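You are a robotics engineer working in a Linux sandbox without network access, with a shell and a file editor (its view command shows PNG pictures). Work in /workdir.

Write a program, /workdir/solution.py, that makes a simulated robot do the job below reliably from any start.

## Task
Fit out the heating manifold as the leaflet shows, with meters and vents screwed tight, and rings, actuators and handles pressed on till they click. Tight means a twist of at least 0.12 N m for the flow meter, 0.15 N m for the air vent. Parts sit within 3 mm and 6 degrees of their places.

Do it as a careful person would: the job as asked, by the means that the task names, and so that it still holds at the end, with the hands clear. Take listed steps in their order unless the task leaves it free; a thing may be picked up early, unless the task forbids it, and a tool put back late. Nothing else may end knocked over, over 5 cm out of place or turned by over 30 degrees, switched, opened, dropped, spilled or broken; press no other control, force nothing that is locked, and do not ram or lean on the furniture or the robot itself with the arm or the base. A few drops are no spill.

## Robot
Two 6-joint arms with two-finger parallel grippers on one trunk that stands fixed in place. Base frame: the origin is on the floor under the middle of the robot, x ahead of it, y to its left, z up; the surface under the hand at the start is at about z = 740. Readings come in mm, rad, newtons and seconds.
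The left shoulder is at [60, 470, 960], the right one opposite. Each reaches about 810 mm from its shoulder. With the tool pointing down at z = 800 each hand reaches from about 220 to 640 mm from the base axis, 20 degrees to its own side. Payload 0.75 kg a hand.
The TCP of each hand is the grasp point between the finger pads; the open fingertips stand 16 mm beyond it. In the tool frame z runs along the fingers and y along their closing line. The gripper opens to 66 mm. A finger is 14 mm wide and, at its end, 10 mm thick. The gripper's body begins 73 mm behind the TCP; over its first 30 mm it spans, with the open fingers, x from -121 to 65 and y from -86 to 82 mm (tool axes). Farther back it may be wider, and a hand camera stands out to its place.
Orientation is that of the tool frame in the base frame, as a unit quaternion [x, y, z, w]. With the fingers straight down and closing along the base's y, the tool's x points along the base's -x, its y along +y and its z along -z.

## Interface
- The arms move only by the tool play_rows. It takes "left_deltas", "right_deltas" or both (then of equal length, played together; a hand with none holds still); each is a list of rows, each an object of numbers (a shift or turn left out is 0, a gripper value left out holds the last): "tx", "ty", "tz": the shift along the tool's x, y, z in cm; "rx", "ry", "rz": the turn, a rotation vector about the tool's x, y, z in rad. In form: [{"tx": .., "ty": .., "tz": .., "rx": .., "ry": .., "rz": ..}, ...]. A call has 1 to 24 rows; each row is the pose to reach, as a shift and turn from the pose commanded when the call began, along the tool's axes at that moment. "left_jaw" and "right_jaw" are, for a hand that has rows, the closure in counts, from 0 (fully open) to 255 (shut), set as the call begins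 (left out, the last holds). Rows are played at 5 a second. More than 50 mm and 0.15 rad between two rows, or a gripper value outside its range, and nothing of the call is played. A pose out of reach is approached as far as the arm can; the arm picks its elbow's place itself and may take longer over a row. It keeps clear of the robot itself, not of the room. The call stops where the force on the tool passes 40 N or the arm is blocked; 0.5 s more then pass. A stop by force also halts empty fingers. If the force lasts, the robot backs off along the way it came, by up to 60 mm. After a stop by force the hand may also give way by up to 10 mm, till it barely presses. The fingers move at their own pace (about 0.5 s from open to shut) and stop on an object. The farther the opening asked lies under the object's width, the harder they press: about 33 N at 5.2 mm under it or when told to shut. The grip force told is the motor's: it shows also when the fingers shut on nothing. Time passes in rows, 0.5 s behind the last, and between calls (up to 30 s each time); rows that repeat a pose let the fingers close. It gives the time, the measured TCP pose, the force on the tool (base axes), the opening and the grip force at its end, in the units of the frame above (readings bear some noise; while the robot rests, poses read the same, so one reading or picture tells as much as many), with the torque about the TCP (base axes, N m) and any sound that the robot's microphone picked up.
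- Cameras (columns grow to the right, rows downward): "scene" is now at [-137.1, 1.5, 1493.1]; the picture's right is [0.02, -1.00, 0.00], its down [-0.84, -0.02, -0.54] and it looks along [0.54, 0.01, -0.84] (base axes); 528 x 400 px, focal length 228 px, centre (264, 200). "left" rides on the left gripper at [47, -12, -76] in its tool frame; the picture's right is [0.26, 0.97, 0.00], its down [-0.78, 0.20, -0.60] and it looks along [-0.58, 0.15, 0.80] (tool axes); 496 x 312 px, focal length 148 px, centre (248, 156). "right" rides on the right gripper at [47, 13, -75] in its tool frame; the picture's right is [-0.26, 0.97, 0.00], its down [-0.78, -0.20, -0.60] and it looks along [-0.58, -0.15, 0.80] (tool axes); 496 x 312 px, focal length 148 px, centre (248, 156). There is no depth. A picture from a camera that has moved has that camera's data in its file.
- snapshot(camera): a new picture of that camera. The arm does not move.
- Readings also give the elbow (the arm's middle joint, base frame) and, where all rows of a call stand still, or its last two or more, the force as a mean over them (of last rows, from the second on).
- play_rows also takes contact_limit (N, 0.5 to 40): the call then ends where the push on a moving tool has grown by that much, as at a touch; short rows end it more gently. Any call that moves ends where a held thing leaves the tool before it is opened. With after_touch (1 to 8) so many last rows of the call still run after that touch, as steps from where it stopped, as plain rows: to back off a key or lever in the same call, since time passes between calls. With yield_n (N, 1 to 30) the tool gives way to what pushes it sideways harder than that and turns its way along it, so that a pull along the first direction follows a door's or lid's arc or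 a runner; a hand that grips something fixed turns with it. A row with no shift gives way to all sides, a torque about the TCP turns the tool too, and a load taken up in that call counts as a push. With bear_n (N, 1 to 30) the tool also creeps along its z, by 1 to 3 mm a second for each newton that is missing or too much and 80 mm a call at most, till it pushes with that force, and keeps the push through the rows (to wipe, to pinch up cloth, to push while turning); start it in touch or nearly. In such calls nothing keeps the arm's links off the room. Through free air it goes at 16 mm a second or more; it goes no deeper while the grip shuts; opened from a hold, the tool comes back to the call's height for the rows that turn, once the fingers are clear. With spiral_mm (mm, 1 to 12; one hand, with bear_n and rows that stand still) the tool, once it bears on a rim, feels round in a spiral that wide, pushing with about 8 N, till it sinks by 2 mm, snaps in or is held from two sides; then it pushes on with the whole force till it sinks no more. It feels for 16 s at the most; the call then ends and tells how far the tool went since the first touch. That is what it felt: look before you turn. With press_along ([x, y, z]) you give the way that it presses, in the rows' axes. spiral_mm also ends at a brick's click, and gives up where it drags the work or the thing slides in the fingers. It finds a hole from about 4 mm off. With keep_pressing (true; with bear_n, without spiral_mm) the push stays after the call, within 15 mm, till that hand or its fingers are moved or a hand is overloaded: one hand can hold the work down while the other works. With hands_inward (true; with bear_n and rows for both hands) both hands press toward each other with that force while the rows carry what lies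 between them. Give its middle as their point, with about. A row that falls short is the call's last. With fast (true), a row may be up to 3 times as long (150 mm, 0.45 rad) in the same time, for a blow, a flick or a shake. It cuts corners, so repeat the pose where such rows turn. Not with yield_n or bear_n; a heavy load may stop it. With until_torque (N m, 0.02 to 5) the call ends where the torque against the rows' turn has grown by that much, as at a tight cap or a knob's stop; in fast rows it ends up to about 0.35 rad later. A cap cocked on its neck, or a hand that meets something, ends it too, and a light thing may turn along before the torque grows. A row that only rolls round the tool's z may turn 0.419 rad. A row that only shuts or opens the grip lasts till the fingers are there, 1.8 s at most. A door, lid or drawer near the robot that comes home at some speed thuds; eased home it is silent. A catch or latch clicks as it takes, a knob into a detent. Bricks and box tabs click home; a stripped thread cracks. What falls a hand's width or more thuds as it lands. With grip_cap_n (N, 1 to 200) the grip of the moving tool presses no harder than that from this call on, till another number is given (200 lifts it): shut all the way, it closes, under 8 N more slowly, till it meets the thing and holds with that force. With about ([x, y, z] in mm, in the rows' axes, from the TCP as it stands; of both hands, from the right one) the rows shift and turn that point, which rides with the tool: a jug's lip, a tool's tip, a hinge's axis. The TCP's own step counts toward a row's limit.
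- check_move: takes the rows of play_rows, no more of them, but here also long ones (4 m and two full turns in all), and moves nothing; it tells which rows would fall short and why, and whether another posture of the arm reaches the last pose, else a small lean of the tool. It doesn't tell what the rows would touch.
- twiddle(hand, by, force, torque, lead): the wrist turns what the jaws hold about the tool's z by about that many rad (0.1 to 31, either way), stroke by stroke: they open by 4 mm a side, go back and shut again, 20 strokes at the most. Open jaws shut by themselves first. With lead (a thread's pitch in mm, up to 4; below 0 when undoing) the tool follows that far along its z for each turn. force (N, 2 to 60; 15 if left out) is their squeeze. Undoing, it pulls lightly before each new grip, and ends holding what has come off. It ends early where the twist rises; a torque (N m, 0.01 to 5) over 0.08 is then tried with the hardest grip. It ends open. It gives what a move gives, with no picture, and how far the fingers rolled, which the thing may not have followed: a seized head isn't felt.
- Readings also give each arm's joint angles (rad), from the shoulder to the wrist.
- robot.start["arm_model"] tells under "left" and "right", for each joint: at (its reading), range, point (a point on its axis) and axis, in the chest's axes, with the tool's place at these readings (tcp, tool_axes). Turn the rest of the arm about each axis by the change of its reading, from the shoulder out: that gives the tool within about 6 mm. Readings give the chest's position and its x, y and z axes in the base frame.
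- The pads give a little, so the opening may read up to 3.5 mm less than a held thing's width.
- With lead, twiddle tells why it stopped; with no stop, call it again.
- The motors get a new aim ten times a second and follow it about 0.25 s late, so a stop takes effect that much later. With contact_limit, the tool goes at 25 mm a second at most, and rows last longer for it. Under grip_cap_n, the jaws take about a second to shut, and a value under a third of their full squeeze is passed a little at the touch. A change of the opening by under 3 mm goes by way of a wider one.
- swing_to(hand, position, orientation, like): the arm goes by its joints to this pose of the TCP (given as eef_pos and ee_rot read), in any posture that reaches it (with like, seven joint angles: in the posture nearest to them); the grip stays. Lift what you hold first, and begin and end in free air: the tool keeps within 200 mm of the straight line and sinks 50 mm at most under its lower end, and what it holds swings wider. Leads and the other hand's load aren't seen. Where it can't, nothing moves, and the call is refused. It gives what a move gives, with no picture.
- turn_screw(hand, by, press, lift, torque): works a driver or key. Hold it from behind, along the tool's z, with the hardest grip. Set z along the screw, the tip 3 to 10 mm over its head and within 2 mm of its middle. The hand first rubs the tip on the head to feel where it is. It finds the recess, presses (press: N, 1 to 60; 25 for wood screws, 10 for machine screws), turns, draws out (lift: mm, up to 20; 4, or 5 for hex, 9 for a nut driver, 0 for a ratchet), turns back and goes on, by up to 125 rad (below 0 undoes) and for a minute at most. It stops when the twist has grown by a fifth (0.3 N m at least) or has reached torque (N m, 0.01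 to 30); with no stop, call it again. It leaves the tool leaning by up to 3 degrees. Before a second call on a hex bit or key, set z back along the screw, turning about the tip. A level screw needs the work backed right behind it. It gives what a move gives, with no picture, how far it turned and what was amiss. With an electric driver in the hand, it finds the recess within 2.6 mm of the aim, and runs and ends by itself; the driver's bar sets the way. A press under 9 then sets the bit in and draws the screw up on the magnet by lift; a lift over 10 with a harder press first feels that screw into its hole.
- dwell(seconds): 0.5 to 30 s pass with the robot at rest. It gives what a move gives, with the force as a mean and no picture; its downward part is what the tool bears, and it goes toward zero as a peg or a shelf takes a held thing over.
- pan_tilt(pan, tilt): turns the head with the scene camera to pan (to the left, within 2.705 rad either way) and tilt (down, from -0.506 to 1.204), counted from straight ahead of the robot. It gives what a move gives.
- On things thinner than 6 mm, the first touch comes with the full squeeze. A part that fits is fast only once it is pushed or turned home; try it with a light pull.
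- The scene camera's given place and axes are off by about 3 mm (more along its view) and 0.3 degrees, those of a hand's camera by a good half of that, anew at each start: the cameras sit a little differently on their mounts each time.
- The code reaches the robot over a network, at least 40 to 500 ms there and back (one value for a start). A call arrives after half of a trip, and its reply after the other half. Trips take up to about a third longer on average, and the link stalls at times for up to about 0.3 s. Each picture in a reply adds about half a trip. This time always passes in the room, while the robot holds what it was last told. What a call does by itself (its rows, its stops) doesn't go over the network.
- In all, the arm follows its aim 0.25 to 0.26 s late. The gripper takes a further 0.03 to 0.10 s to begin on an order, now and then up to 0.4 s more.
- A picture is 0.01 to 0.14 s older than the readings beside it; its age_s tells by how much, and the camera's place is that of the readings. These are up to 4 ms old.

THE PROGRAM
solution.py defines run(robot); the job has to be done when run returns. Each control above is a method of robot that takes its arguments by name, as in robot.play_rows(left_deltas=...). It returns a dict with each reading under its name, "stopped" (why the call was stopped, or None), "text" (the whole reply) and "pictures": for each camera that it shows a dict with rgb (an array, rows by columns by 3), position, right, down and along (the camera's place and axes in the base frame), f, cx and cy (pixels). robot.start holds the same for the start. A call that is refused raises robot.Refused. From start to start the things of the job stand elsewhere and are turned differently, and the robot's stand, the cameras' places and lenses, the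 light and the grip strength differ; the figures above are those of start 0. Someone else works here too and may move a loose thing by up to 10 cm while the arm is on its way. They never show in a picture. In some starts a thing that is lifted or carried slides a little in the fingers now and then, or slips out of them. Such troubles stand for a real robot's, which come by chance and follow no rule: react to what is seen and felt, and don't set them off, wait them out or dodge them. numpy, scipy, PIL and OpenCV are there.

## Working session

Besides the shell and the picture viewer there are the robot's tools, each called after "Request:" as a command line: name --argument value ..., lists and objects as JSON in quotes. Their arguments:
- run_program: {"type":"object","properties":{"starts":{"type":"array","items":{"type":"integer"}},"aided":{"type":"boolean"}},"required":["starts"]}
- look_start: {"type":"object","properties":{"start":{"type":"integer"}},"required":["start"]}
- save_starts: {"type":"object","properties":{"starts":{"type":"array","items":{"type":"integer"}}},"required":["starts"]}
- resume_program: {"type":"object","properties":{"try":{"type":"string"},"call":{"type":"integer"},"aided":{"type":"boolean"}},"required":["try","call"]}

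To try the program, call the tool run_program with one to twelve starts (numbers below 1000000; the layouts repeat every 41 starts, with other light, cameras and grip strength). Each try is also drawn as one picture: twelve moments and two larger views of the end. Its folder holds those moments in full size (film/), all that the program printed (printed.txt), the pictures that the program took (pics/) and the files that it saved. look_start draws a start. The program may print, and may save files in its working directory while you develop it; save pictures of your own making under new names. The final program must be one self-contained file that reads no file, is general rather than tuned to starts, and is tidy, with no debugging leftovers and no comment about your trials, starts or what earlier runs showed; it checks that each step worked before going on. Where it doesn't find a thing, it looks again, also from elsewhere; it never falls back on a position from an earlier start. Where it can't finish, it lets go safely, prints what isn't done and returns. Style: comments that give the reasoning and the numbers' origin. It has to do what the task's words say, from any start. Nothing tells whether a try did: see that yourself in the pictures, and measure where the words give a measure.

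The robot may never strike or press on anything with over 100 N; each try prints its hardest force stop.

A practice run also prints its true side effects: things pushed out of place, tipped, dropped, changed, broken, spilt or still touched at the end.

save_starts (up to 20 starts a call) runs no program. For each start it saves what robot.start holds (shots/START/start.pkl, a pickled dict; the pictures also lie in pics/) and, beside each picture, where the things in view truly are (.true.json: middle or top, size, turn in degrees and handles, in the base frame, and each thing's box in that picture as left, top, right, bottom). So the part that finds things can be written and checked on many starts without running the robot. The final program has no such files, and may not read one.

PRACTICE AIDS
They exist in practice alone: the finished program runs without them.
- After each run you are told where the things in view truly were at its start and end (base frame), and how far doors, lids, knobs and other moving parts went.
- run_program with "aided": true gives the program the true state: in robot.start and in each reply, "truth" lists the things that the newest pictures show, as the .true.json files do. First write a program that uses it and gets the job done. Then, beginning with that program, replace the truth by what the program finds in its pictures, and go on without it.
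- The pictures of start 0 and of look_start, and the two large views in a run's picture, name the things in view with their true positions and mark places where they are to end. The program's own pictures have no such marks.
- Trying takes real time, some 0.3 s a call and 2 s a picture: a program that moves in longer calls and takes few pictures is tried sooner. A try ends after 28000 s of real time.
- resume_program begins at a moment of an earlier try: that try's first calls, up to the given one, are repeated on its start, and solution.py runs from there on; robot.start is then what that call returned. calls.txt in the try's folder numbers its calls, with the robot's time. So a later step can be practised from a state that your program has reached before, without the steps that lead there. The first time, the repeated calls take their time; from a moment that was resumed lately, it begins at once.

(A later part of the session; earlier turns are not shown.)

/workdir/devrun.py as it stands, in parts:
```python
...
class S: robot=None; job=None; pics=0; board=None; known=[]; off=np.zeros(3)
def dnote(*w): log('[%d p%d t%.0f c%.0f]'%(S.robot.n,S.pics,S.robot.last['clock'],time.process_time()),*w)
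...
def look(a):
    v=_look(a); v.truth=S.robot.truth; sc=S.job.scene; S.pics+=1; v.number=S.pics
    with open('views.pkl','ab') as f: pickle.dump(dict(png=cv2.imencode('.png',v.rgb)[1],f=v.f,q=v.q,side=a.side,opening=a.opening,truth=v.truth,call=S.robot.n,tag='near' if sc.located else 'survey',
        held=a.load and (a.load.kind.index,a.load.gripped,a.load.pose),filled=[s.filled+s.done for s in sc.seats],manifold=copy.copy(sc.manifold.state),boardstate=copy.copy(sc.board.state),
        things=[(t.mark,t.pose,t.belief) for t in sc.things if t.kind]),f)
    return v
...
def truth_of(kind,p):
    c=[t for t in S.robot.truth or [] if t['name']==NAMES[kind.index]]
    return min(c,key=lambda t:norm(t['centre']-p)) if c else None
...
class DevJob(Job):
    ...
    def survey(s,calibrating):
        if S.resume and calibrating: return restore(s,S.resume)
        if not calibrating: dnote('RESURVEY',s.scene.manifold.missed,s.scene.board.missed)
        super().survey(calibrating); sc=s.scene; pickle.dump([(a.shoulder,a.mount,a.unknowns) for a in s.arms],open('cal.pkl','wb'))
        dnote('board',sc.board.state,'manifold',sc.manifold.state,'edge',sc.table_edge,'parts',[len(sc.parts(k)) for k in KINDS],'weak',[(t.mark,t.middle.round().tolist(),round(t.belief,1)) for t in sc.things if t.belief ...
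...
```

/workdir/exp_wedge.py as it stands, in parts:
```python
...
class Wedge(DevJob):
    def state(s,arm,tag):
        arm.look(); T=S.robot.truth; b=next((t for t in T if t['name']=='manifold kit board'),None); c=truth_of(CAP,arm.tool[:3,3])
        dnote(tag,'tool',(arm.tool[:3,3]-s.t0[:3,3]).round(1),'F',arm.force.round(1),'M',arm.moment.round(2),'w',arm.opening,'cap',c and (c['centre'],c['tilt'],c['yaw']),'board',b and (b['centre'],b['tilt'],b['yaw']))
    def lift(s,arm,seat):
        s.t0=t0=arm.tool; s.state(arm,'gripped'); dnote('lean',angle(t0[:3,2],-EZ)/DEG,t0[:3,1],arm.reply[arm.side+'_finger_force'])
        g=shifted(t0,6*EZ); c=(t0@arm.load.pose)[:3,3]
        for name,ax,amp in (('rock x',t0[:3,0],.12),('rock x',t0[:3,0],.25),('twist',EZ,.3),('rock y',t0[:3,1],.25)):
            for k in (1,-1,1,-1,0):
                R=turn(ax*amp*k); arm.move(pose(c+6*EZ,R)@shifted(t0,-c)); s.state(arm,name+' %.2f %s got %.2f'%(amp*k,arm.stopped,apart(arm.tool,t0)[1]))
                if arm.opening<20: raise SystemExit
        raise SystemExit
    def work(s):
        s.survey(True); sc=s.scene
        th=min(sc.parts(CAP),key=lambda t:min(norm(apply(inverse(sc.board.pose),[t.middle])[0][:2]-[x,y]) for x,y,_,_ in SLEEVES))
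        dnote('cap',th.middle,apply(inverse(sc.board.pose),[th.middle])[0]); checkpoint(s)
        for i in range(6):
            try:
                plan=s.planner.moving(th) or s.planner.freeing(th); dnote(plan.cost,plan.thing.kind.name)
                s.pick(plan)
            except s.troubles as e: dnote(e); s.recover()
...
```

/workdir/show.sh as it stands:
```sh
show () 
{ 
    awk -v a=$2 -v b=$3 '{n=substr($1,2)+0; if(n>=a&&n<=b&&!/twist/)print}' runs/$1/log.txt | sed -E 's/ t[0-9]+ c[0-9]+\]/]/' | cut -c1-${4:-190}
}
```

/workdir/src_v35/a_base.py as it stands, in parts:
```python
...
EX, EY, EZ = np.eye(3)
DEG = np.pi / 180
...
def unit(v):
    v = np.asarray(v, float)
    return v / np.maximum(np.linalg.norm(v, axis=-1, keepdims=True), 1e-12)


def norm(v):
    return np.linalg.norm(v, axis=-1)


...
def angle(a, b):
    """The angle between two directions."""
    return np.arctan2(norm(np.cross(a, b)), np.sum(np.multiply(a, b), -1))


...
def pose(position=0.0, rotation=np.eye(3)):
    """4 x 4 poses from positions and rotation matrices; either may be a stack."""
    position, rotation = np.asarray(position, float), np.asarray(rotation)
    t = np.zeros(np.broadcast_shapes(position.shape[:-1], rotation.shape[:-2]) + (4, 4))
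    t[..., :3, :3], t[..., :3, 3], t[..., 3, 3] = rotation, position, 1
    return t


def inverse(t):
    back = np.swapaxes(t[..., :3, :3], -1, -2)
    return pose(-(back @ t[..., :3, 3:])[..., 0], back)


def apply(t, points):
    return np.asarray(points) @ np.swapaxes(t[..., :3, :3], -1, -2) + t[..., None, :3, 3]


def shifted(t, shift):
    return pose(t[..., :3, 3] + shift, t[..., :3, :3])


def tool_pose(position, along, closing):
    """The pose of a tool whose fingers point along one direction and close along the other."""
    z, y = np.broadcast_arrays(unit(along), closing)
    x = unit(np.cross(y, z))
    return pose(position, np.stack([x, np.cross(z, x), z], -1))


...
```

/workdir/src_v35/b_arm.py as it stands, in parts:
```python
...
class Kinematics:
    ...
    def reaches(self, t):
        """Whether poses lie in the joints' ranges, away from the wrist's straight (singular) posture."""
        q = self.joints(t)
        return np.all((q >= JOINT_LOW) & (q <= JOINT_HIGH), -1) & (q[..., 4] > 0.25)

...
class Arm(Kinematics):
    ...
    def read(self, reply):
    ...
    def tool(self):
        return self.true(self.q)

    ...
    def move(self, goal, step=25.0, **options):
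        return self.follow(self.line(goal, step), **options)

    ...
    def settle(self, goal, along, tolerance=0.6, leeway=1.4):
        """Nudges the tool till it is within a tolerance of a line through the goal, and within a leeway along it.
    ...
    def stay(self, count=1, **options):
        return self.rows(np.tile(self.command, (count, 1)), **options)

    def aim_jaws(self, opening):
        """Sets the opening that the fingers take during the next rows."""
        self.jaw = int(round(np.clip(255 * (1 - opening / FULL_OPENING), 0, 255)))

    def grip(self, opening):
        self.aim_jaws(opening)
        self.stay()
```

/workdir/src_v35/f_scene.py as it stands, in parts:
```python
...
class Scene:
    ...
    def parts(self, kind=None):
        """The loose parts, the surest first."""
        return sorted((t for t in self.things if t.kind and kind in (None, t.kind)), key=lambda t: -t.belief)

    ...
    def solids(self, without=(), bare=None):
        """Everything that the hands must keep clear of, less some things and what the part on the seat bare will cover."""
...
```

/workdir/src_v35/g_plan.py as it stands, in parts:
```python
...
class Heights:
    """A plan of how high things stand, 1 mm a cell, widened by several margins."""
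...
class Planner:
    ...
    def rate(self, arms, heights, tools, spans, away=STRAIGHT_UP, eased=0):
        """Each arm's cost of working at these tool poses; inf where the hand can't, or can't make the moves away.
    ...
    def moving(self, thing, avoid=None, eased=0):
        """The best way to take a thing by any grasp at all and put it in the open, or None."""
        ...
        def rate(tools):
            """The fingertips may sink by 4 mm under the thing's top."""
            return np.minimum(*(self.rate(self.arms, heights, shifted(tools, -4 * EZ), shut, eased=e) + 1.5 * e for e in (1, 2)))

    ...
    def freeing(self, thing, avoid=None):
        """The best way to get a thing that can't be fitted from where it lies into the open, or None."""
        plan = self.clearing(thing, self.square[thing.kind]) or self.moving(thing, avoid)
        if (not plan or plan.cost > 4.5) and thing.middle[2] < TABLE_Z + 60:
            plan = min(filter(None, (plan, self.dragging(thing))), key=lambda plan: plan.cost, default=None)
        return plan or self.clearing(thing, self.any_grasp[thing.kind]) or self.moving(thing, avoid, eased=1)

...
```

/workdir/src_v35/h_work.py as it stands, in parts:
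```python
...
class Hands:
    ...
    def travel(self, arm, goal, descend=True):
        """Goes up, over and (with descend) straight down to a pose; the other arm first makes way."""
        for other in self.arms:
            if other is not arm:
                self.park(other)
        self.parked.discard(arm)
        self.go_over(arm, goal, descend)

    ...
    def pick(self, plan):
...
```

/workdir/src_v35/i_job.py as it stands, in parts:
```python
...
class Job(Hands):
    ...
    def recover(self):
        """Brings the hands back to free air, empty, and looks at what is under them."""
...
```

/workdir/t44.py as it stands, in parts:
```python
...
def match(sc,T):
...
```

```bash
cd /workdir; . ./show.sh; show 036_start169 0 400 220 | tail -28; tail -22 runs/036_start169/calls.log | cut -c1-200
```

```text
[0 p0] cap [405.23 133.04 764.33] [-43.73  37.32  24.33]
[0 p0] 0.34383300010495316 inlet cap
[12 p3] gripped tool [0. 0. 0.] F [0.  2.1 7.4] M [0.02 0.19 0.11] w 37.9 cap ([408.0, 133.0, 765.0], 1, -168.0) board None
[12 p3] lean 8.064882001276713 [-0.94 -0.34 -0.  ] 31.7
[14 p4] rock x 0.12 None got 0.12 tool [-3.3  0.9  1.8] F [ 2.8 -0.5 -1.3] M [-0.21  0.45  0.14] w 38.5 cap ([406.0, 134.0, 765.0], 0, -168.0) board None
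[16 p5] rock x -0.12 None got 0.12 tool [-1.   0.5  4.2] F [-1.7 -0.6 -5.3] M [-0.04 -0.51 -0.37] w 38.2 cap ([405.0, 134.0, 765.0], 1, -168.0) board None
[18 p6] rock x 0.12 None got 0.11 tool [-4.1 -0.5  6.5] F [ 1.7 -2.2 -5.2] M [ 0.05  0.07 -0.19] w 38.1 cap ([405.0, 134.0, 765.0], 0, -168.0) board None
[20 p7] rock x -0.12 None got 0.12 tool [-0.7 -1.5  7. ] F [-4.7  4.4  8.1] M [0.05 0.11 0.08] w 37.8 cap ([405.0, 134.0, 765.0], 1, -167.0) board None
[22 p8] rock x 0.00 None got 0.01 tool [-2.3 -1.5  7.7] F [ 0.8 -3.3 -5.3] M [ 0.   -0.04 -0.35] w 37.8 cap ([405.0, 134.0, 765.0], 1, -167.0) board None
[24 p9] rock x 0.25 stopped in row 5 (left hand): the held thing left the tool; the commanded pose is now the measured one got 0.25 tool [-12.2 -13.3  14.5] F [-1.2  0.   1.6] M [-0.15  0.07 -0.03] w 0.2 cap ([408.0, 135
[24 p9] END real 41 s; not done: ['flow meter on the red bar at 50', 'flow meter on the red bar at 0']
3 149.6 play_rows {'left_deltas': 21, 'left_jaw': 0} 66.2 66.0 [409.8, 119.9, 860.3] [333.0, -498.8, 1059.1] [-2.4, 2.6, -0.4] [1.0, -0.3, 0.6] 
4 None snapshot {'camera': 'left'}
5 155.4 play_rows {'left_deltas': 23, 'left_jaw': 0} 66.2 66.0 [407.4, 127.0, 861.2] [332.6, -498.6, 1058.8] [3.2, -2.9, -1.2] [1.4, 0.5, 1.2] 
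6 159.1 play_rows {'left_deltas': 15, 'left_jaw': 0} 66.2 66.0 [406.3, 133.6, 802.2] [332.4, -498.7, 1058.8] [0.4, -1.6, 1.5] [1.9, -0.8, 0.8] 
7 None snapshot {'camera': 'left'}
8 160.8 play_rows {'left_deltas': 3, 'left_jaw': 66} 48.9 66.0 [406.4, 135.4, 800.4] [332.3, -498.7, 1058.8] [-1.8, 1.0, 0.4] [1.4, 1.0, 0.2] 
9 162.1 play_rows {'left_deltas': 3, 'left_jaw': 66} 48.9 66.0 [408.0, 133.5, 803.4] [332.3, -498.7, 1058.7] [0.5, -0.2, -1.6] [0.9, -0.5, 0.9] 
10 163.8 play_rows {'left_deltas': 5, 'left_jaw': 66} 48.9 66.0 [408.0, 134.7, 781.5] [332.2, -498.8, 1058.7] [0.9, 0.0, 1.0] [1.6, -0.5, 0.5] 
11 164.9 play_rows {'left_deltas': 1, 'left_jaw': 255} 37.9 66.0 [408.3, 134.8, 780.9] [332.2, -498.8, 1058.7] [0.0, 2.1, 7.4] [1.5, -0.8, -0.3] 
12 None snapshot {'camera': 'left'}
13 166.8 play_rows {'left_deltas': 4, 'left_jaw': 255} 38.5 66.0 [404.2, 136.2, 781.9] [332.1, -498.8, 1058.7] [2.8, -0.5, -1.3] [0.8, 0.3, -0.1] 
14 None snapshot {'camera': 'left'}
15 168.7 play_rows {'left_deltas': 5, 'left_jaw': 255} 38.2 66.0 [407.8, 134.6, 785.6] [332.1, -498.8, 1058.8] [-1.7, -0.6, -5.3] [0.8, 1.4, 0.7] 
16 None snapshot {'camera': 'left'}
17 170.8 play_rows {'left_deltas': 5, 'left_jaw': 255} 38.1 66.0 [403.5, 134.7, 786.8] [331.9, -499.0, 1058.9] [1.7, -2.2, -5.2] [0.0, 0.1, -0.6] 
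18 None snapshot {'camera': 'left'}
19 172.7 play_rows {'left_deltas': 5, 'left_jaw': 255} 37.8 66.0 [408.2, 132.7, 788.4] [331.9, -499.0, 1058.9] [-4.7, 4.4, 8.1] [1.1, 0.1, -1.1] 
20 None snapshot {'camera': 'left'}
21 174.5 play_rows {'left_deltas': 4, 'left_jaw': 255} 37.8 66.0 [405.9, 133.3, 788.6] [331.9, -499.0, 1058.9] [0.8, -3.3, -5.3] [0.7, -0.4, 1.0] 
22 None snapshot {'camera': 'left'}
23 176.8 play_rows {'left_deltas': 5, 'left_jaw': 255} 0.2 66.0 [394.6, 122.9, 794.1] [332.0, -499.0, 1058.9] [-1.2, 0.0, 1.6] [1.4, 0.3, 1.0] stopped in row 5 (left hand): the held thing left the too
24 None snapshot {'camera': 'left'}
```

```bash
cd /workdir; python - <<'E'
s=open('exp_wedge.py').read()
a=s.index("        g=shifted(t0,6*EZ)"); b=s.index("    def work")
s=s[:a]+'''        for cycle in range(12):
            up=(10,14,18)[cycle//4]
            arm.move(shifted(t0,up*EZ),4); z=[]
            for i in range(12):
                z.append((round(arm.tool[2,3]-t0[2,3],1),round(arm.force[2])))
                if arm.opening<20 or arm.tool[2,3]-t0[2,3]>9: break
                arm.read(S.robot.dwell(seconds=3))
            s.state(arm,'pulled %d'%up); dnote(' '.join('%.1f/%d'%a for a in z))
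            if arm.opening<20: raise SystemExit
            xy=arm.tool[:3,3]*[1,1,0]; arm.grip(48); g=pose(xy+(t0[2,3]-2)*EZ,t0[:3,:3]); arm.move(g,4); arm.settle(g,EZ,1.); arm.grip(0); s.state(arm,'again')
        raise SystemExit
'''+s[b:]
open('exp_wedge.py','w').write(s)
E
```

```text
(no output)
```

Request:
resume_program --try "035_start169" --call 73 --aided true

```text
start 169: the program ran to its end; ended at 177 s after 16 calls; force stops 0; side effects: none; picture: runs/037_start169/film.png
truly, at the start (base frame, mm): valve insert middle [358.0, 329.0, 755.0], turned 172.0 degrees; valve insert middle [362.0, 35.0, 769.0], turned -50.0 degrees; dial thermometer middle [526.0, 54.0, 771.0], turned -78.0 degrees; inlet cap middle [408.0, 133.0, 765.0], turned -168.0 degrees; dial thermometer middle [419.0, 227.0, 771.0], turned 43.0 degrees; inlet cap middle [295.0, -99.0, 750.0], turned 155.0 degrees; flow meter middle [303.0, 253.0, 776.0], turned -99.0 degrees; lock ring middle [464.0, 308.0, 746.0], turned 76.0 degrees; valve actuator middle [553.0, 149.0, 780.0], turned -114.0 degrees; flow meter middle [651.0, 235.0, 776.0], turned 13.0 degrees; lock ring middle [293.0, 85.0, 746.0], turned 174.0 degrees; valve actuator middle [634.0, 134.0, 766.0], turned -141.0 degrees; flow meter middle [359.0, 195.0, 790.0], turned -142.0 degrees; lock ring middle [308.0, 319.0, 746.0], turned -56.0 degrees; valve actuator middle [611.0, 292.0, 766.0], turned 82.0 degrees; air vent middle [546.0, 318.0, 773.0], turned 169.0 degrees
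truly, at the end (base frame, mm): valve insert middle [358.0, 329.0, 755.0], turned 172.0 degrees; valve insert middle [532.0, 229.0, 769.0], turned -26.0 degrees; valve insert middle [355.0, 46.0, 769.0], turned -49.0 degrees; dial thermometer middle [519.0, 67.0, 771.0], turned -78.0 degrees; inlet cap middle [400.0, 144.0, 766.0], turned -168.0 degrees; dial thermometer middle [410.0, 239.0, 771.0], turned 43.0 degrees; inlet cap middle [295.0, -99.0, 750.0], turned 155.0 degrees; flow meter middle [301.0, 256.0, 776.0], turned -94.0 degrees; lock ring middle [464.0, 308.0, 746.0], turned 76.0 degrees; valve actuator middle [544.0, 162.0, 780.0], turned -114.0 degrees; lock ring middle [293.0, 85.0, 746.0], turned 174.0 degrees; valve actuator middle [634.0, 134.0, 766.0], turned -141.0 degrees; flow meter middle [351.0, 206.0, 790.0], turned -142.0 degrees; lock ring middle [308.0, 319.0, 746.0], turned -56.0 degrees; air vent middle [546.0, 318.0, 773.0], turned 169.0 degrees; red wing handle middle [402.0, -43.0, 764.0], turned -98.0 degrees
```

```bash
cd /workdir; . ./show.sh; show 037_start169 0 900 170 | tail -42
```

```text
[0 p0] cap [405.23 133.04 764.33] [-43.73  37.32  24.33]
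[0 p0] 0.34383300010495316 inlet cap
[11 p3] gripped tool [0. 0. 0.] F [-1.1  2.4  0.7] M [ 0.04 -0.01  0.21] w 38.1 cap ([408.0, 133.0, 765.0], 1, -168.0) board None
[11 p3] lean 7.982164938674419 [-0.94 -0.34  0.  ] 31.8
[16 p4] pulled 10 tool [ 1.4 -3.6 14.6] F [ 1.6 -1.7 -0.2] M [-0.01 -0.03  0.04] w 0.1 cap ([400.0, 144.0, 766.0], 1, -168.0) board None
[16 p4] 1.1/-11 4.4/-6 7.5/-2 14.6/0
[16 p4] END real 46 s; not done: ['flow meter on the red bar at 50', 'flow meter on the red bar at 0']
```

```bash
cd /workdir; cat > exp_wedge.py <<'E'
import devrun
from devrun import *
class Wedge(DevJob):
    def state(s,arm,tag):
        arm.look(); T=S.robot.truth; b=next((t for t in T if t['name']=='manifold kit board'),None); c=truth_of(CAP,arm.tool[:3,3])
        dnote(tag,'tool',(arm.tool[:3,3]-s.t0[:3,3]).round(1),'F',arm.force.round(1),'M',arm.moment.round(2),'w',arm.opening,'cap',c and (c['centre'],c['tilt'],c['yaw']),'board',b and (b['centre'],b['tilt'],b['yaw']))
    def work(s):
        s.survey(True); sc=s.scene
        th=min(sc.parts(CAP),key=lambda t:min(norm(apply(inverse(sc.board.pose),[t.middle])[0][:2]-[x,y]) for x,y,_,_ in SLEEVES))
        sl=min(apply(sc.board.pose,[[x,y,24] for x,y,_,_ in SLEEVES]),key=lambda p:norm(p-th.middle)); d=unit((sl-th.middle)*[1,1,0])
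        mid=((th.middle-19*d)+(sl+13.5*d))/2; mid[2]=754+3+16; arm=s.arms[0]; H=Heights(sc.solids([th]))
        tools=np.array([tool_pose(mid,-EZ,g*d) for g in (1,-1)]); c=s.planner.rate([arm],H,tools,55,eased=2)[0]; dnote(c,arm.reaches(tools)); g=tools[c.argmin()]; s.t0=g
        arm.aim_jaws(66); s.travel(arm,shifted(g,25*EZ)); arm.settle(shifted(g,25*EZ),EZ,1.); s.state(arm,'over'); arm.move(g,6); arm.settle(g,EZ,1.); s.state(arm,'down')
        for j in range(3):
            arm.grip(0); s.state(arm,'pinched')
            for i in range(3):
                arm.read(S.robot.dwell(seconds=4)); s.state(arm,'dwell')
                if arm.opening<20: raise SystemExit
            arm.grip(66); s.state(arm,'open')
        raise SystemExit
devrun.Practice=Wedge
E
```

```text
(no output)
```

Request:
resume_program --try "035_start169" --call 73 --aided true

```text
start 169: the program ran to its end; ended at 224 s after 38 calls; force stops 0; side effects: hm board is still touched; picture: runs/038_start169/film.png
truly, at the start (base frame, mm): valve insert middle [358.0, 329.0, 755.0], turned 172.0 degrees; valve insert middle [362.0, 35.0, 769.0], turned -50.0 degrees; dial thermometer middle [526.0, 54.0, 771.0], turned -78.0 degrees; inlet cap middle [408.0, 133.0, 765.0], turned -168.0 degrees; dial thermometer middle [419.0, 227.0, 771.0], turned 43.0 degrees; inlet cap middle [295.0, -99.0, 750.0], turned 155.0 degrees; flow meter middle [303.0, 253.0, 776.0], turned -99.0 degrees; lock ring middle [464.0, 308.0, 746.0], turned 76.0 degrees; valve actuator middle [553.0, 149.0, 780.0], turned -114.0 degrees; flow meter middle [651.0, 235.0, 776.0], turned 13.0 degrees; lock ring middle [293.0, 85.0, 746.0], turned 174.0 degrees; valve actuator middle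 [634.0, 134.0, 766.0], turned -141.0 degrees; flow meter middle [359.0, 195.0, 790.0], turned -142.0 degrees; lock ring middle [308.0, 319.0, 746.0], turned -56.0 degrees; valve actuator middle [611.0, 292.0, 766.0], turned 82.0 degrees; air vent middle [546.0, 318.0, 773.0], turned 169.0 degrees
truly, at the end (base frame, mm): valve insert middle [358.0, 329.0, 755.0], turned 172.0 degrees; valve insert middle [357.0, 31.0, 769.0], turned -50.0 degrees; dial thermometer middle [521.0, 50.0, 771.0], turned -78.0 degrees; inlet cap middle [404.0, 129.0, 766.0], turned -168.0 degrees; dial thermometer middle [414.0, 223.0, 771.0], turned 43.0 degrees; inlet cap middle [295.0, -99.0, 750.0], turned 155.0 degrees; flow meter middle [305.0, 250.0, 776.0], turned -104.0 degrees; lock ring middle [464.0, 308.0, 746.0], turned 76.0 degrees; lock ring middle [293.0, 85.0, 746.0], turned 174.0 degrees; valve actuator middle [634.0, 134.0, 766.0], turned -141.0 degrees; flow meter middle [351.0, 189.0, 790.0], turned -140.0 degrees; lock ring middle [308.0, 319.0, 746.0], turned -56.0 degrees; air vent middle [546.0, 318.0, 773.0], turned 169.0 degrees; red wing handle middle [403.0, -56.0, 764.0], turned -99.0 degrees; air vent middle [571.0, -122.0, 755.0], turned 1.0 degrees; blue wing handle middle [356.0, -123.0, 750.0], turned 14.0 degrees
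```

```bash
cd /workdir; . ./show.sh; show 038_start169 0 900 170 | tail -42
```

```text
[0 p0] [inf inf] [ True  True]
[5 p1] over tool [-0.1  1.  26.4] F [-0.2  0.2  0.9] M [ 0.02 -0.03  0.06] w 66.2 cap ([408.0, 133.0, 765.0], 0, -168.0) board None
[8 p2] down tool [ 0.1  0.6 -0.4] F [-1.3  0.1  0.4] M [ 0.03  0.   -0.02] w 66.2 cap ([408.0, 133.0, 765.0], 0, -168.0) board None
[10 p3] pinched tool [ 0.   0.2 -0.8] F [0.2 0.3 3.1] M [-0.04 -0.04  0.03] w 53.8 cap ([408.0, 132.0, 765.0], 0, -168.0) board None
[12 p4] dwell tool [-0.6 -0.3 -1. ] F [-1.1  1.5  0.2] M [-0.24 -0.18  0.  ] w 53.8 cap ([407.0, 132.0, 765.0], 0, -168.0) board None
[14 p5] dwell tool [-1.2 -0.9 -1.3] F [-3.7  3.6  6. ] M [0.12 0.19 0.45] w 53.8 cap ([406.0, 131.0, 765.0], 0, -168.0) board None
[16 p6] dwell tool [-1.8 -1.6 -1.2] F [-0.9  0.4 -2.8] M [-0.47 -0.23 -0.23] w 53.8 cap ([405.0, 130.0, 765.0], 0, -167.0) board None
[18 p7] open tool [-1.8 -1.6 -1.4] F [-0.6  0.3  0.7] M [-0.03 -0.01  0.05] w 65.8 cap ([405.0, 130.0, 765.0], 0, -167.0) board None
[20 p8] pinched tool [-1.8 -1.9 -1.7] F [-2.1  2.4  2.8] M [-0.04  0.    0.29] w 53.7 cap ([405.0, 130.0, 766.0], 0, -167.0) board None
[22 p9] dwell tool [-1.8 -1.9 -2.1] F [-1.   0.3  9.7] M [0.32 0.32 0.46] w 53.7 cap ([405.0, 130.0, 766.0], 0, -167.0) board None
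[24 p10] dwell tool [-1.8 -1.9 -2.2] F [-0.4 -1.7  0. ] M [-0.31 -0.22 -0.05] w 53.7 cap ([405.0, 130.0, 766.0], 0, -167.0) board None
[26 p11] dwell tool [-1.9 -1.9 -2.4] F [ 0.6 -0.7 -3. ] M [-0.3  -0.14 -0.22] w 53.7 cap ([404.0, 129.0, 766.0], 0, -167.0) board None
[28 p12] open tool [-2.  -1.7 -2.4] F [-1.1 -1.1  0.2] M [-0.02 -0.05  0.03] w 65.7 cap ([404.0, 129.0, 766.0], 0, -167.0) board None
[30 p13] pinched tool [-2.5 -1.9 -2.4] F [-0.5 -0.2 -2.6] M [-0.34 -0.14 -0.07] w 53.8 cap ([404.0, 129.0, 766.0], 0, -167.0) board None
[32 p14] dwell tool [-2.2 -1.8 -2.5] F [-3.2  0.4 -3.9] M [-0.55 -0.38 -0.09] w 53.8 cap ([404.0, 129.0, 766.0], 0, -168.0) board None
[34 p15] dwell tool [-2.1 -1.8 -2.7] F [-3.5  2.3  8. ] M [0.06 0.01 0.49] w 53.8 cap ([404.0, 129.0, 766.0], 0, -168.0) board None
[36 p16] dwell tool [-1.9 -1.7 -2.6] F [ 0.  -1.1 -1.4] M [-0.44 -0.3  -0.1 ] w 53.8 cap ([404.0, 129.0, 766.0], 0, -168.0) board None
[38 p17] open tool [-0.8 -2.1 -2.8] F [ 1.7 -1.8  2.5] M [0.17 0.13 0.08] w 66.2 cap ([404.0, 129.0, 766.0], 0, -168.0) board None
[38 p17] END real 150 s; not done: ['flow meter on the red bar at 50', 'flow meter on the red bar at 0']
```

```bash
cd /workdir; cat > exp_wedge.py <<'E'
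import devrun
from devrun import *
class Wedge(DevJob):
    def state(s,arm,tag):
        arm.look(); T=S.robot.truth; c=truth_of(CAP,arm.tool[:3,3]); s.c=np.array(c['centre'])
        dnote(tag,'tool',(arm.tool[:3,3]-s.t0[:3,3]).round(1),'w',arm.opening,'cap',c and (c['centre'],c['tilt'],c['yaw']))
    def lift(s,arm,seat):
        s.t0=t0=arm.tool; s.state(arm,'gripped'); c0=s.c; dnote('lean',angle(t0[:3,2],-EZ)/DEG,t0[:3,1],arm.reply[arm.side+'_finger_force'])
        for cycle in range(36):
            up=(22,30)[cycle//18]; z=[]
            arm.move(shifted(t0,up*EZ),8); z.append('%.1f/%.0f/%.0f'%(arm.tool[2,3]-t0[2,3],arm.force[2],arm.opening))
            for i in range(2):
                if arm.opening<20: break
                arm.stay(2); z.append('%.1f/%.0f/%.0f'%(arm.tool[2,3]-t0[2,3],arm.force[2],arm.opening))
            if arm.opening>20: arm.move(shifted(arm.tool,-6*EZ),8)
            arm.grip(52); s.state(arm,' '.join(z))
            if s.c[2]>780 or norm(s.c-c0)>60: break
            g=shifted(t0,(s.c-c0)-2*EZ); arm.move(g,8); arm.settle(g,EZ,1.); arm.grip(0)
        raise SystemExit
    def work(s):
        s.survey(True); sc=s.scene
        th=min(sc.parts(CAP),key=lambda t:min(norm(apply(inverse(sc.board.pose),[t.middle])[0][:2]-[x,y]) for x,y,_,_ in SLEEVES))
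        for i in range(6):
            try:
                plan=s.planner.moving(th) or s.planner.freeing(th); dnote(plan.cost,plan.thing.kind.name)
                s.pick(plan)
            except s.troubles as e: dnote(e); s.recover()
devrun.Practice=Wedge
E
```

```text
(no output)
```

Request:
resume_program --try "035_start169" --call 73 --aided true

```text
start 169: the program ran to its end; ended at 534 s after 322 calls; force stops 0; side effects: none; picture: runs/039_start169/film.png
truly, at the start (base frame, mm): valve insert middle [358.0, 329.0, 755.0], turned 172.0 degrees; valve insert middle [362.0, 35.0, 769.0], turned -50.0 degrees; dial thermometer middle [526.0, 54.0, 771.0], turned -78.0 degrees; inlet cap middle [408.0, 133.0, 765.0], turned -168.0 degrees; dial thermometer middle [419.0, 227.0, 771.0], turned 43.0 degrees; inlet cap middle [295.0, -99.0, 750.0], turned 155.0 degrees; flow meter middle [303.0, 253.0, 776.0], turned -99.0 degrees; lock ring middle [464.0, 308.0, 746.0], turned 76.0 degrees; valve actuator middle [553.0, 149.0, 780.0], turned -114.0 degrees; flow meter middle [651.0, 235.0, 776.0], turned 13.0 degrees; lock ring middle [293.0, 85.0, 746.0], turned 174.0 degrees; valve actuator middle [634.0, 134.0, 766.0], turned -141.0 degrees; flow meter middle [359.0, 195.0, 790.0], turned -142.0 degrees; lock ring middle [308.0, 319.0, 746.0], turned -56.0 degrees; valve actuator middle [611.0, 292.0, 766.0], turned 82.0 degrees; air vent middle [546.0, 318.0, 773.0], turned 169.0 degrees
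truly, at the end (base frame, mm): valve insert middle [358.0, 329.0, 755.0], turned 172.0 degrees; valve insert middle [373.0, 36.0, 769.0], turned -40.0 degrees; dial thermometer middle [528.0, 81.0, 771.0], turned -70.0 degrees; inlet cap middle [401.0, 135.0, 784.0], turned -160.0 degrees; dial thermometer middle [394.0, 235.0, 771.0], turned 54.0 degrees; inlet cap middle [295.0, -99.0, 750.0], turned 155.0 degrees; flow meter middle [274.0, 253.0, 776.0], turned -82.0 degrees; valve actuator middle [572.0, 144.0, 780.0], turned -132.0 degrees; lock ring middle [293.0, 85.0, 746.0], turned 174.0 degrees; valve actuator middle [634.0, 134.0, 766.0], turned -141.0 degrees; flow meter middle [325.0, 176.0, 790.0], turned -110.0 degrees; lock ring middle [308.0, 319.0, 746.0], turned -56.0 degrees; air vent middle [546.0, 318.0, 773.0], turned 169.0 degrees; red wing handle middle [429.0, -50.0, 764.0], turned -98.0 degrees; air vent middle [571.0, -122.0, 755.0], turned 1.0 degrees; blue wing handle middle [356.0, -123.0, 750.0], turned 14.0 degrees
```

```bash
cd /workdir; . ./show.sh; show 039_start169 0 900 170 | tail -42
```

```text
[0 p0] 0.34383300010495316 inlet cap
[12 p3] gripped tool [0. 0. 0.] w 38.0 cap ([407.0, 133.0, 765.0], 1, -168.0)
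[12 p3] lean 7.847062498560099 [-0.94 -0.35  0.01] 31.7
[18 p4] 9.4/-10/38 9.9/-13/38 10.6/-10/38 tool [-5.9  3.9  4.9] w 51.9 cap ([400.0, 138.0, 765.0], 1, -167.0)
[28 p5] 7.7/-12/38 8.5/-10/38 8.9/-9/38 tool [-8.1  4.4  3.3] w 51.9 cap ([398.0, 140.0, 766.0], 1, -166.0)
[37 p6] 9.7/-13/38 10.3/-9/38 11.0/-10/38 tool [-9.9  4.4  4.7] w 52.5 cap ([397.0, 140.0, 766.0], 1, -164.0)
[48 p7] 8.1/-12/38 8.7/-12/38 9.2/-10/38 tool [-7.9  6.2  1.2] w 52.7 cap ([398.0, 141.0, 767.0], 1, -161.0)
[57 p8] 12.9/-9/38 13.6/-13/38 13.8/-12/38 tool [-7.7  6.8  3.1] w 51.4 cap ([399.0, 140.0, 767.0], 1, -160.0)
[67 p9] 8.8/-11/38 9.4/-12/38 9.8/-13/38 tool [-9.4  7.4  2.1] w 51.6 cap ([398.0, 139.0, 767.0], 1, -160.0)
[80 p10] 10.8/-9/38 11.7/-10/38 12.2/-11/38 tool [-7.4  5.4  4. ] w 51.5 cap ([400.0, 140.0, 768.0], 1, -160.0)
[88 p11] 11.1/-14/38 11.6/-11/38 12.0/-13/38 tool [-7.5  5.   3.8] w 52.5 cap ([399.0, 139.0, 768.0], 1, -160.0)
[100 p12] 13.6/-6/38 14.1/-11/38 14.3/-12/38 tool [-6.7  4.1  4.7] w 52.6 cap ([400.0, 137.0, 769.0], 1, -160.0)
[108 p13] 12.8/-10/38 13.5/-10/38 13.8/-9/38 tool [-5.4  5.4  6.4] w 51.5 cap ([401.0, 139.0, 769.0], 1, -160.0)
[116 p14] 12.6/-13/38 13.1/-11/38 13.3/-12/38 tool [-7.9  5.6  6.1] w 51.7 cap ([398.0, 137.0, 769.0], 1, -159.0)
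[125 p15] 12.4/-12/38 13.0/-10/38 13.3/-11/38 tool [-5.5  4.5  4.1] w 51.6 cap ([401.0, 138.0, 770.0], 1, -160.0)
[133 p16] 11.1/-8/38 11.6/-12/38 12.1/-11/38 tool [-7.5  4.5  4.9] w 51.6 cap ([399.0, 138.0, 770.0], 1, -160.0)
[141 p17] 13.9/-8/38 14.4/-11/38 14.7/-10/38 tool [-7.4  5.8  6. ] w 52.7 cap ([400.0, 138.0, 770.0], 1, -160.0)
[149 p18] 14.6/-11/38 14.9/-10/38 15.1/-9/38 tool [-7.9  7.   6.1] w 51.6 cap ([400.0, 139.0, 771.0], 1, -160.0)
[159 p19] 11.0/-8/38 11.6/-10/38 12.1/-8/38 tool [-8.2  4.9  5.4] w 51.6 cap ([399.0, 138.0, 771.0], 1, -160.0)
[167 p20] 16.0/-9/38 16.3/-8/38 16.5/-10/38 tool [-6.4  5.1  8.2] w 52.5 cap ([400.0, 138.0, 771.0], 1, -159.0)
[175 p21] 14.8/-11/38 15.3/-11/38 15.7/-10/38 tool [-5.7  5.4  7.2] w 52.3 cap ([401.0, 139.0, 772.0], 1, -160.0)
[185 p22] 15.2/-12/37 16.0/-11/37 16.5/-11/38 tool [-8.5  4.4  6.5] w 52.8 cap ([398.0, 139.0, 772.0], 1, -160.0)
[195 p23] 16.3/-10/38 17.1/-13/38 17.5/-10/38 tool [-8.1  5.6  7.3] w 52.8 cap ([399.0, 140.0, 772.0], 1, -160.0)
[203 p24] 19.5/-10/38 19.9/-9/38 20.3/-10/38 tool [-8.9  4.2  8.4] w 51.7 cap ([399.0, 138.0, 773.0], 0, -160.0)
[214 p25] 16.6/-10/38 17.3/-10/38 17.7/-11/38 tool [-9.4  5.2  8.6] w 51.5 cap ([398.0, 139.0, 773.0], 1, -159.0)
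[222 p26] 18.6/-10/38 19.2/-9/38 19.7/-9/38 tool [-8.4  6.   9. ] w 51.6 cap ([399.0, 139.0, 773.0], 0, -159.0)
[230 p27] 17.9/-12/38 18.4/-10/38 19.0/-8/38 tool [-8.7  5.9  8.6] w 51.4 cap ([398.0, 139.0, 774.0], 0, -160.0)
[238 p28] 20.2/-11/38 20.7/-8/38 21.3/-12/38 tool [-9.5  5.3 11.1] w 51.4 cap ([398.0, 140.0, 774.0], 0, -159.0)
[248 p29] 17.7/-11/37 18.6/-10/37 19.0/-12/37 tool [-10.9   6.9   9.9] w 51.7 cap ([397.0, 139.0, 775.0], 0, -159.0)
[257 p30] 21.3/-10/38 22.1/-12/38 22.5/-11/38 tool [-8.7  4.8 11.7] w 52.6 cap ([399.0, 138.0, 775.0], 1, -158.0)
[266 p31] 20.0/-11/38 20.9/-9/38 21.3/-11/38 tool [-9.1  6.3 11.4] w 52.5 cap ([399.0, 138.0, 775.0], 0, -158.0)
[277 p32] 18.3/-12/38 18.9/-10/38 19.3/-12/38 tool [-6.4  3.3 10. ] w 52.4 cap ([400.0, 137.0, 775.0], 1, -159.0)
[285 p33] 16.6/-10/37 17.0/-12/37 17.4/-10/38 tool [-8.4  3.2  9.7] w 52.3 cap ([399.0, 137.0, 776.0], 2, -158.0)
[294 p34] 18.3/-10/37 18.7/-10/37 19.0/-12/37 tool [-7.2  1.8 10.3] w 52.6 cap ([399.0, 136.0, 777.0], 5, -158.0)
[303 p35] 17.7/-11/38 18.1/-10/37 18.4/-10/37 tool [-9.   4.  10.4] w 51.5 cap ([398.0, 137.0, 778.0], 7, -158.0)
[311 p36] 20.6/-9/37 22.1/-9/37 22.4/-10/37 tool [-7.6  5.2 14.4] w 52.4 cap ([400.0, 138.0, 779.0], 11, -158.0)
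[322 p37] 21.4/-8/38 21.9/-8/38 22.3/-8/38 tool [-6.3  2.  15.4] w 51.9 cap ([401.0, 135.0, 784.0], 26, -160.0)
[322 p37] END real 611 s; not done: ['flow meter on the red bar at 50', 'flow meter on the red bar at 0']
```

```bash
cd /workdir; cat > t72.py <<'E'
import re,glob,numpy as np,ast
R=[]
for p in sorted(glob.glob('runs/03[134]_*/calls.log')):
    L=[]
    for l in open(p):
        m=re.match(r"(\d+) (\S+) play_rows (\{.*?\}) (\S+) (\S+) (\[.*?\]) (\[.*?\]) (\[.*?\]) (\[.*?\])",l)
        if m:
            o=ast.literal_eval(m[3]); k=0 if 'left_deltas' in o else 1; side=('left','right')[k]
            L.append((int(m[1]),side,o[side+'_deltas'],o[side+'_jaw'],float(m[4+k]),np.array(eval(m[6+k])),np.array(eval(m[8+k])),len(o)))
    for z,a,b in zip(L,L[1:],L[2:]):
        if z[3]<255 and a[2]==1 and a[3]==255 and b[3]==255 and b[2] in(4,5,6) and a[5][2]<825 and b[4]>3 and b[7]==2: R.append((p[5:17],b[0],b[2],round(b[5][2]-a[5][2],1),b[6][2],b[4]))
print(len(R)); F=np.array([r[4] for r in R]); print(np.percentile(F,[0,1,5,50,95,100]))
for r in sorted(R,key=lambda r:r[4])[:30]: print(r)
print(np.percentile([r[3] for r in R if r[2]>=5],[1,5,50,95]))
E
python t72.py
```

```text
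968
[-11.     -8.066  -3.3    -2.1    -1.1     1.1  ]
('033_start169', 347, 5, np.float64(7.9), np.float64(-11.0), 37.5)
('034_start169', 1774, 5, np.float64(18.6), np.float64(-9.9), 37.6)
('034_start169', 1671, 5, np.float64(18.6), np.float64(-9.6), 38.2)
('034_start169', 1687, 5, np.float64(18.6), np.float64(-9.5), 37.6)
('034_start169', 1607, 5, np.float64(12.6), np.float64(-9.1), 37.8)
('034_start169', 1917, 5, np.float64(11.8), np.float64(-8.8), 37.5)
('034_start169', 1889, 5, np.float64(16.0), np.float64(-8.6), 37.8)
('034_start169', 2037, 5, np.float64(10.1), np.float64(-8.5), 38.1)
('034_start169', 1940, 5, np.float64(9.3), np.float64(-8.3), 38.2)
('034_start169', 1633, 5, np.float64(18.5), np.float64(-8.2), 38.0)
('034_start169', 1651, 5, np.float64(20.0), np.float64(-8.0), 38.2)
('034_start169', 1482, 5, np.float64(11.6), np.float64(-7.7), 37.8)
('034_start169', 1356, 5, np.float64(11.4), np.float64(-7.5), 38.0)
('033_start168', 879, 5, np.float64(20.9), np.float64(-4.0), 21.7)
('031_start229', 810, 5, np.float64(22.3), np.float64(-3.9), 38.0)
('031_start139', 326, 5, np.float64(22.2), np.float64(-3.8), 14.2)
('033_start269', 532, 5, np.float64(21.2), np.float64(-3.8), 29.5)
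('034_start228', 941, 5, np.float64(21.3), np.float64(-3.8), 28.9)
('033_start172', 664, 5, np.float64(23.3), np.float64(-3.7), 28.5)
('033_start180', 566, 5, np.float64(22.8), np.float64(-3.7), 28.8)
('031_start229', 948, 5, np.float64(20.8), np.float64(-3.6), 30.0)
('033_start169', 653, 5, np.float64(10.2), np.float64(-3.6), 37.8)
('033_start273', 242, 5, np.float64(20.3), np.float64(-3.6), 38.8)
('033_start167', 546, 5, np.float64(24.4), np.float64(-3.5), 28.8)
('033_start168', 808, 5, np.float64(22.4), np.float64(-3.5), 38.6)
('033_start172', 767, 5, np.float64(23.6), np.float64(-3.5), 37.2)
('033_start173', 264, 5, np.float64(24.7), np.float64(-3.5), 39.2)
('033_start180', 785, 5, np.float64(25.5), np.float64(-3.5), 13.7)
('033_start273', 148, 5, np.float64(23.9), np.float64(-3.5), 21.6)
('034_start134', 1246, 5, np.float64(14.0), np.float64(-3.5), 37.1)
[ 8.74 18.6  22.4  25.3 ]
```

```bash
cd /workdir; grep -h "lock ring.*stuck" runs/034_start175/log.txt | sed -E 's/.*stuck//' | sort | uniq -c; grep -h "push 26" runs/034_start175/log.txt | cut -c1-120 | head -8; echo; grep -h -B6 "DONE lock ring" runs/034_*/log.txt | grep -E "push|stage 0" | sed -E 's/.*\] +//' | awk '{print $1,$2,$4}' | sort | awk '{k=$1" "$2; n[k]++; s[k]=s[k]" "$3} END{for(k in n) print k,n[k],s[k]}' | cut -c1-260; cat ed.py
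```

```text
      2  -1 mm short
      2  -10 mm short
      1  -11 mm short
     10  -2 mm short
      4  -3 mm short
      1  -5 mm short
      2  -6 mm short
      1  -8 mm short
      1  -9 mm short
[727 p150 t1453 c74]    push 26 left -1.8 F [-10.  -6.  27.] w 28.2 slid [0.1 0.2] 0.6 true-est [-0.4 -0.5  1.8] tilt 18
[741 p152 t1477 c74]    push 26 left -2.6 F [-12.  -6.  28.] w 28.1 slid [-0. -0.] 1.4 true-est [-0.9 -1.   2.6] tilt 18
[786 p158 t1550 c76]    push 26 left -1.6 F [-10.  -5.  26.] w 28.1 slid [-0.6 -0.2] 0.9 true-est [-0.2 -1.   1.6] tilt 
[799 p160 t1574 c77]    push 26 left -1.9 F [-9. -4. 25.] w 28.1 slid [-0.6  0.9] 0.5 true-est [-1.3 -1.8  1.9] tilt 180
[846 p166 t1667 c79]    push 26 left -2.9 F [-7. -4. 25.] w 27.7 slid [ 0.5 -0. ] 0.4 true-est [-0.7 -0.5  2.9] tilt 180
[867 p168 t1704 c79]    push 26 left -2.5 F [-10.  -4.  27.] w 27.8 slid [ 1. -1.] 3.4 true-est [-0.5 -0.7  2.5] tilt 18
[902 p174 t1766 c81]    push 26 left -5.4 F [-8. -4. 23.] w 28.8 slid [ 0.3 -0.3] 0.4 true-est [-0.9 -1.7  5.4] tilt 180
[923 p176 t1798 c82]    push 26 left -9.5 F [-7. -3. 21.] w 29.0 slid [-1.3 -3.9] 0.8 true-est [-2.2 -2.7  9.5] tilt 180

tilt 0 33                                  
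tilt 1 25                          
tilt 2 2   
tilt 3 1  
def sub(f,a,b,n=1):
    s=open(f).read(); assert s.count(a)==n,(f,a,s.count(a)); open(f,'w').write(s.replace(a,b))
def between(f,a,b,new):
    s=open(f).read(); assert s.count(a)==1,(f,a,s.count(a)); i=s.index(a); j=s.index(b,i); open(f,'w').write(s[:i]+new+s[j:])
A,B,C,D,E,F,G,H,I=('/workdir/src/%s.py'%n for n in('a_base','b_arm','c_calib','d_kit','e_net','f_scene','g_plan','h_work','i_job'))
```

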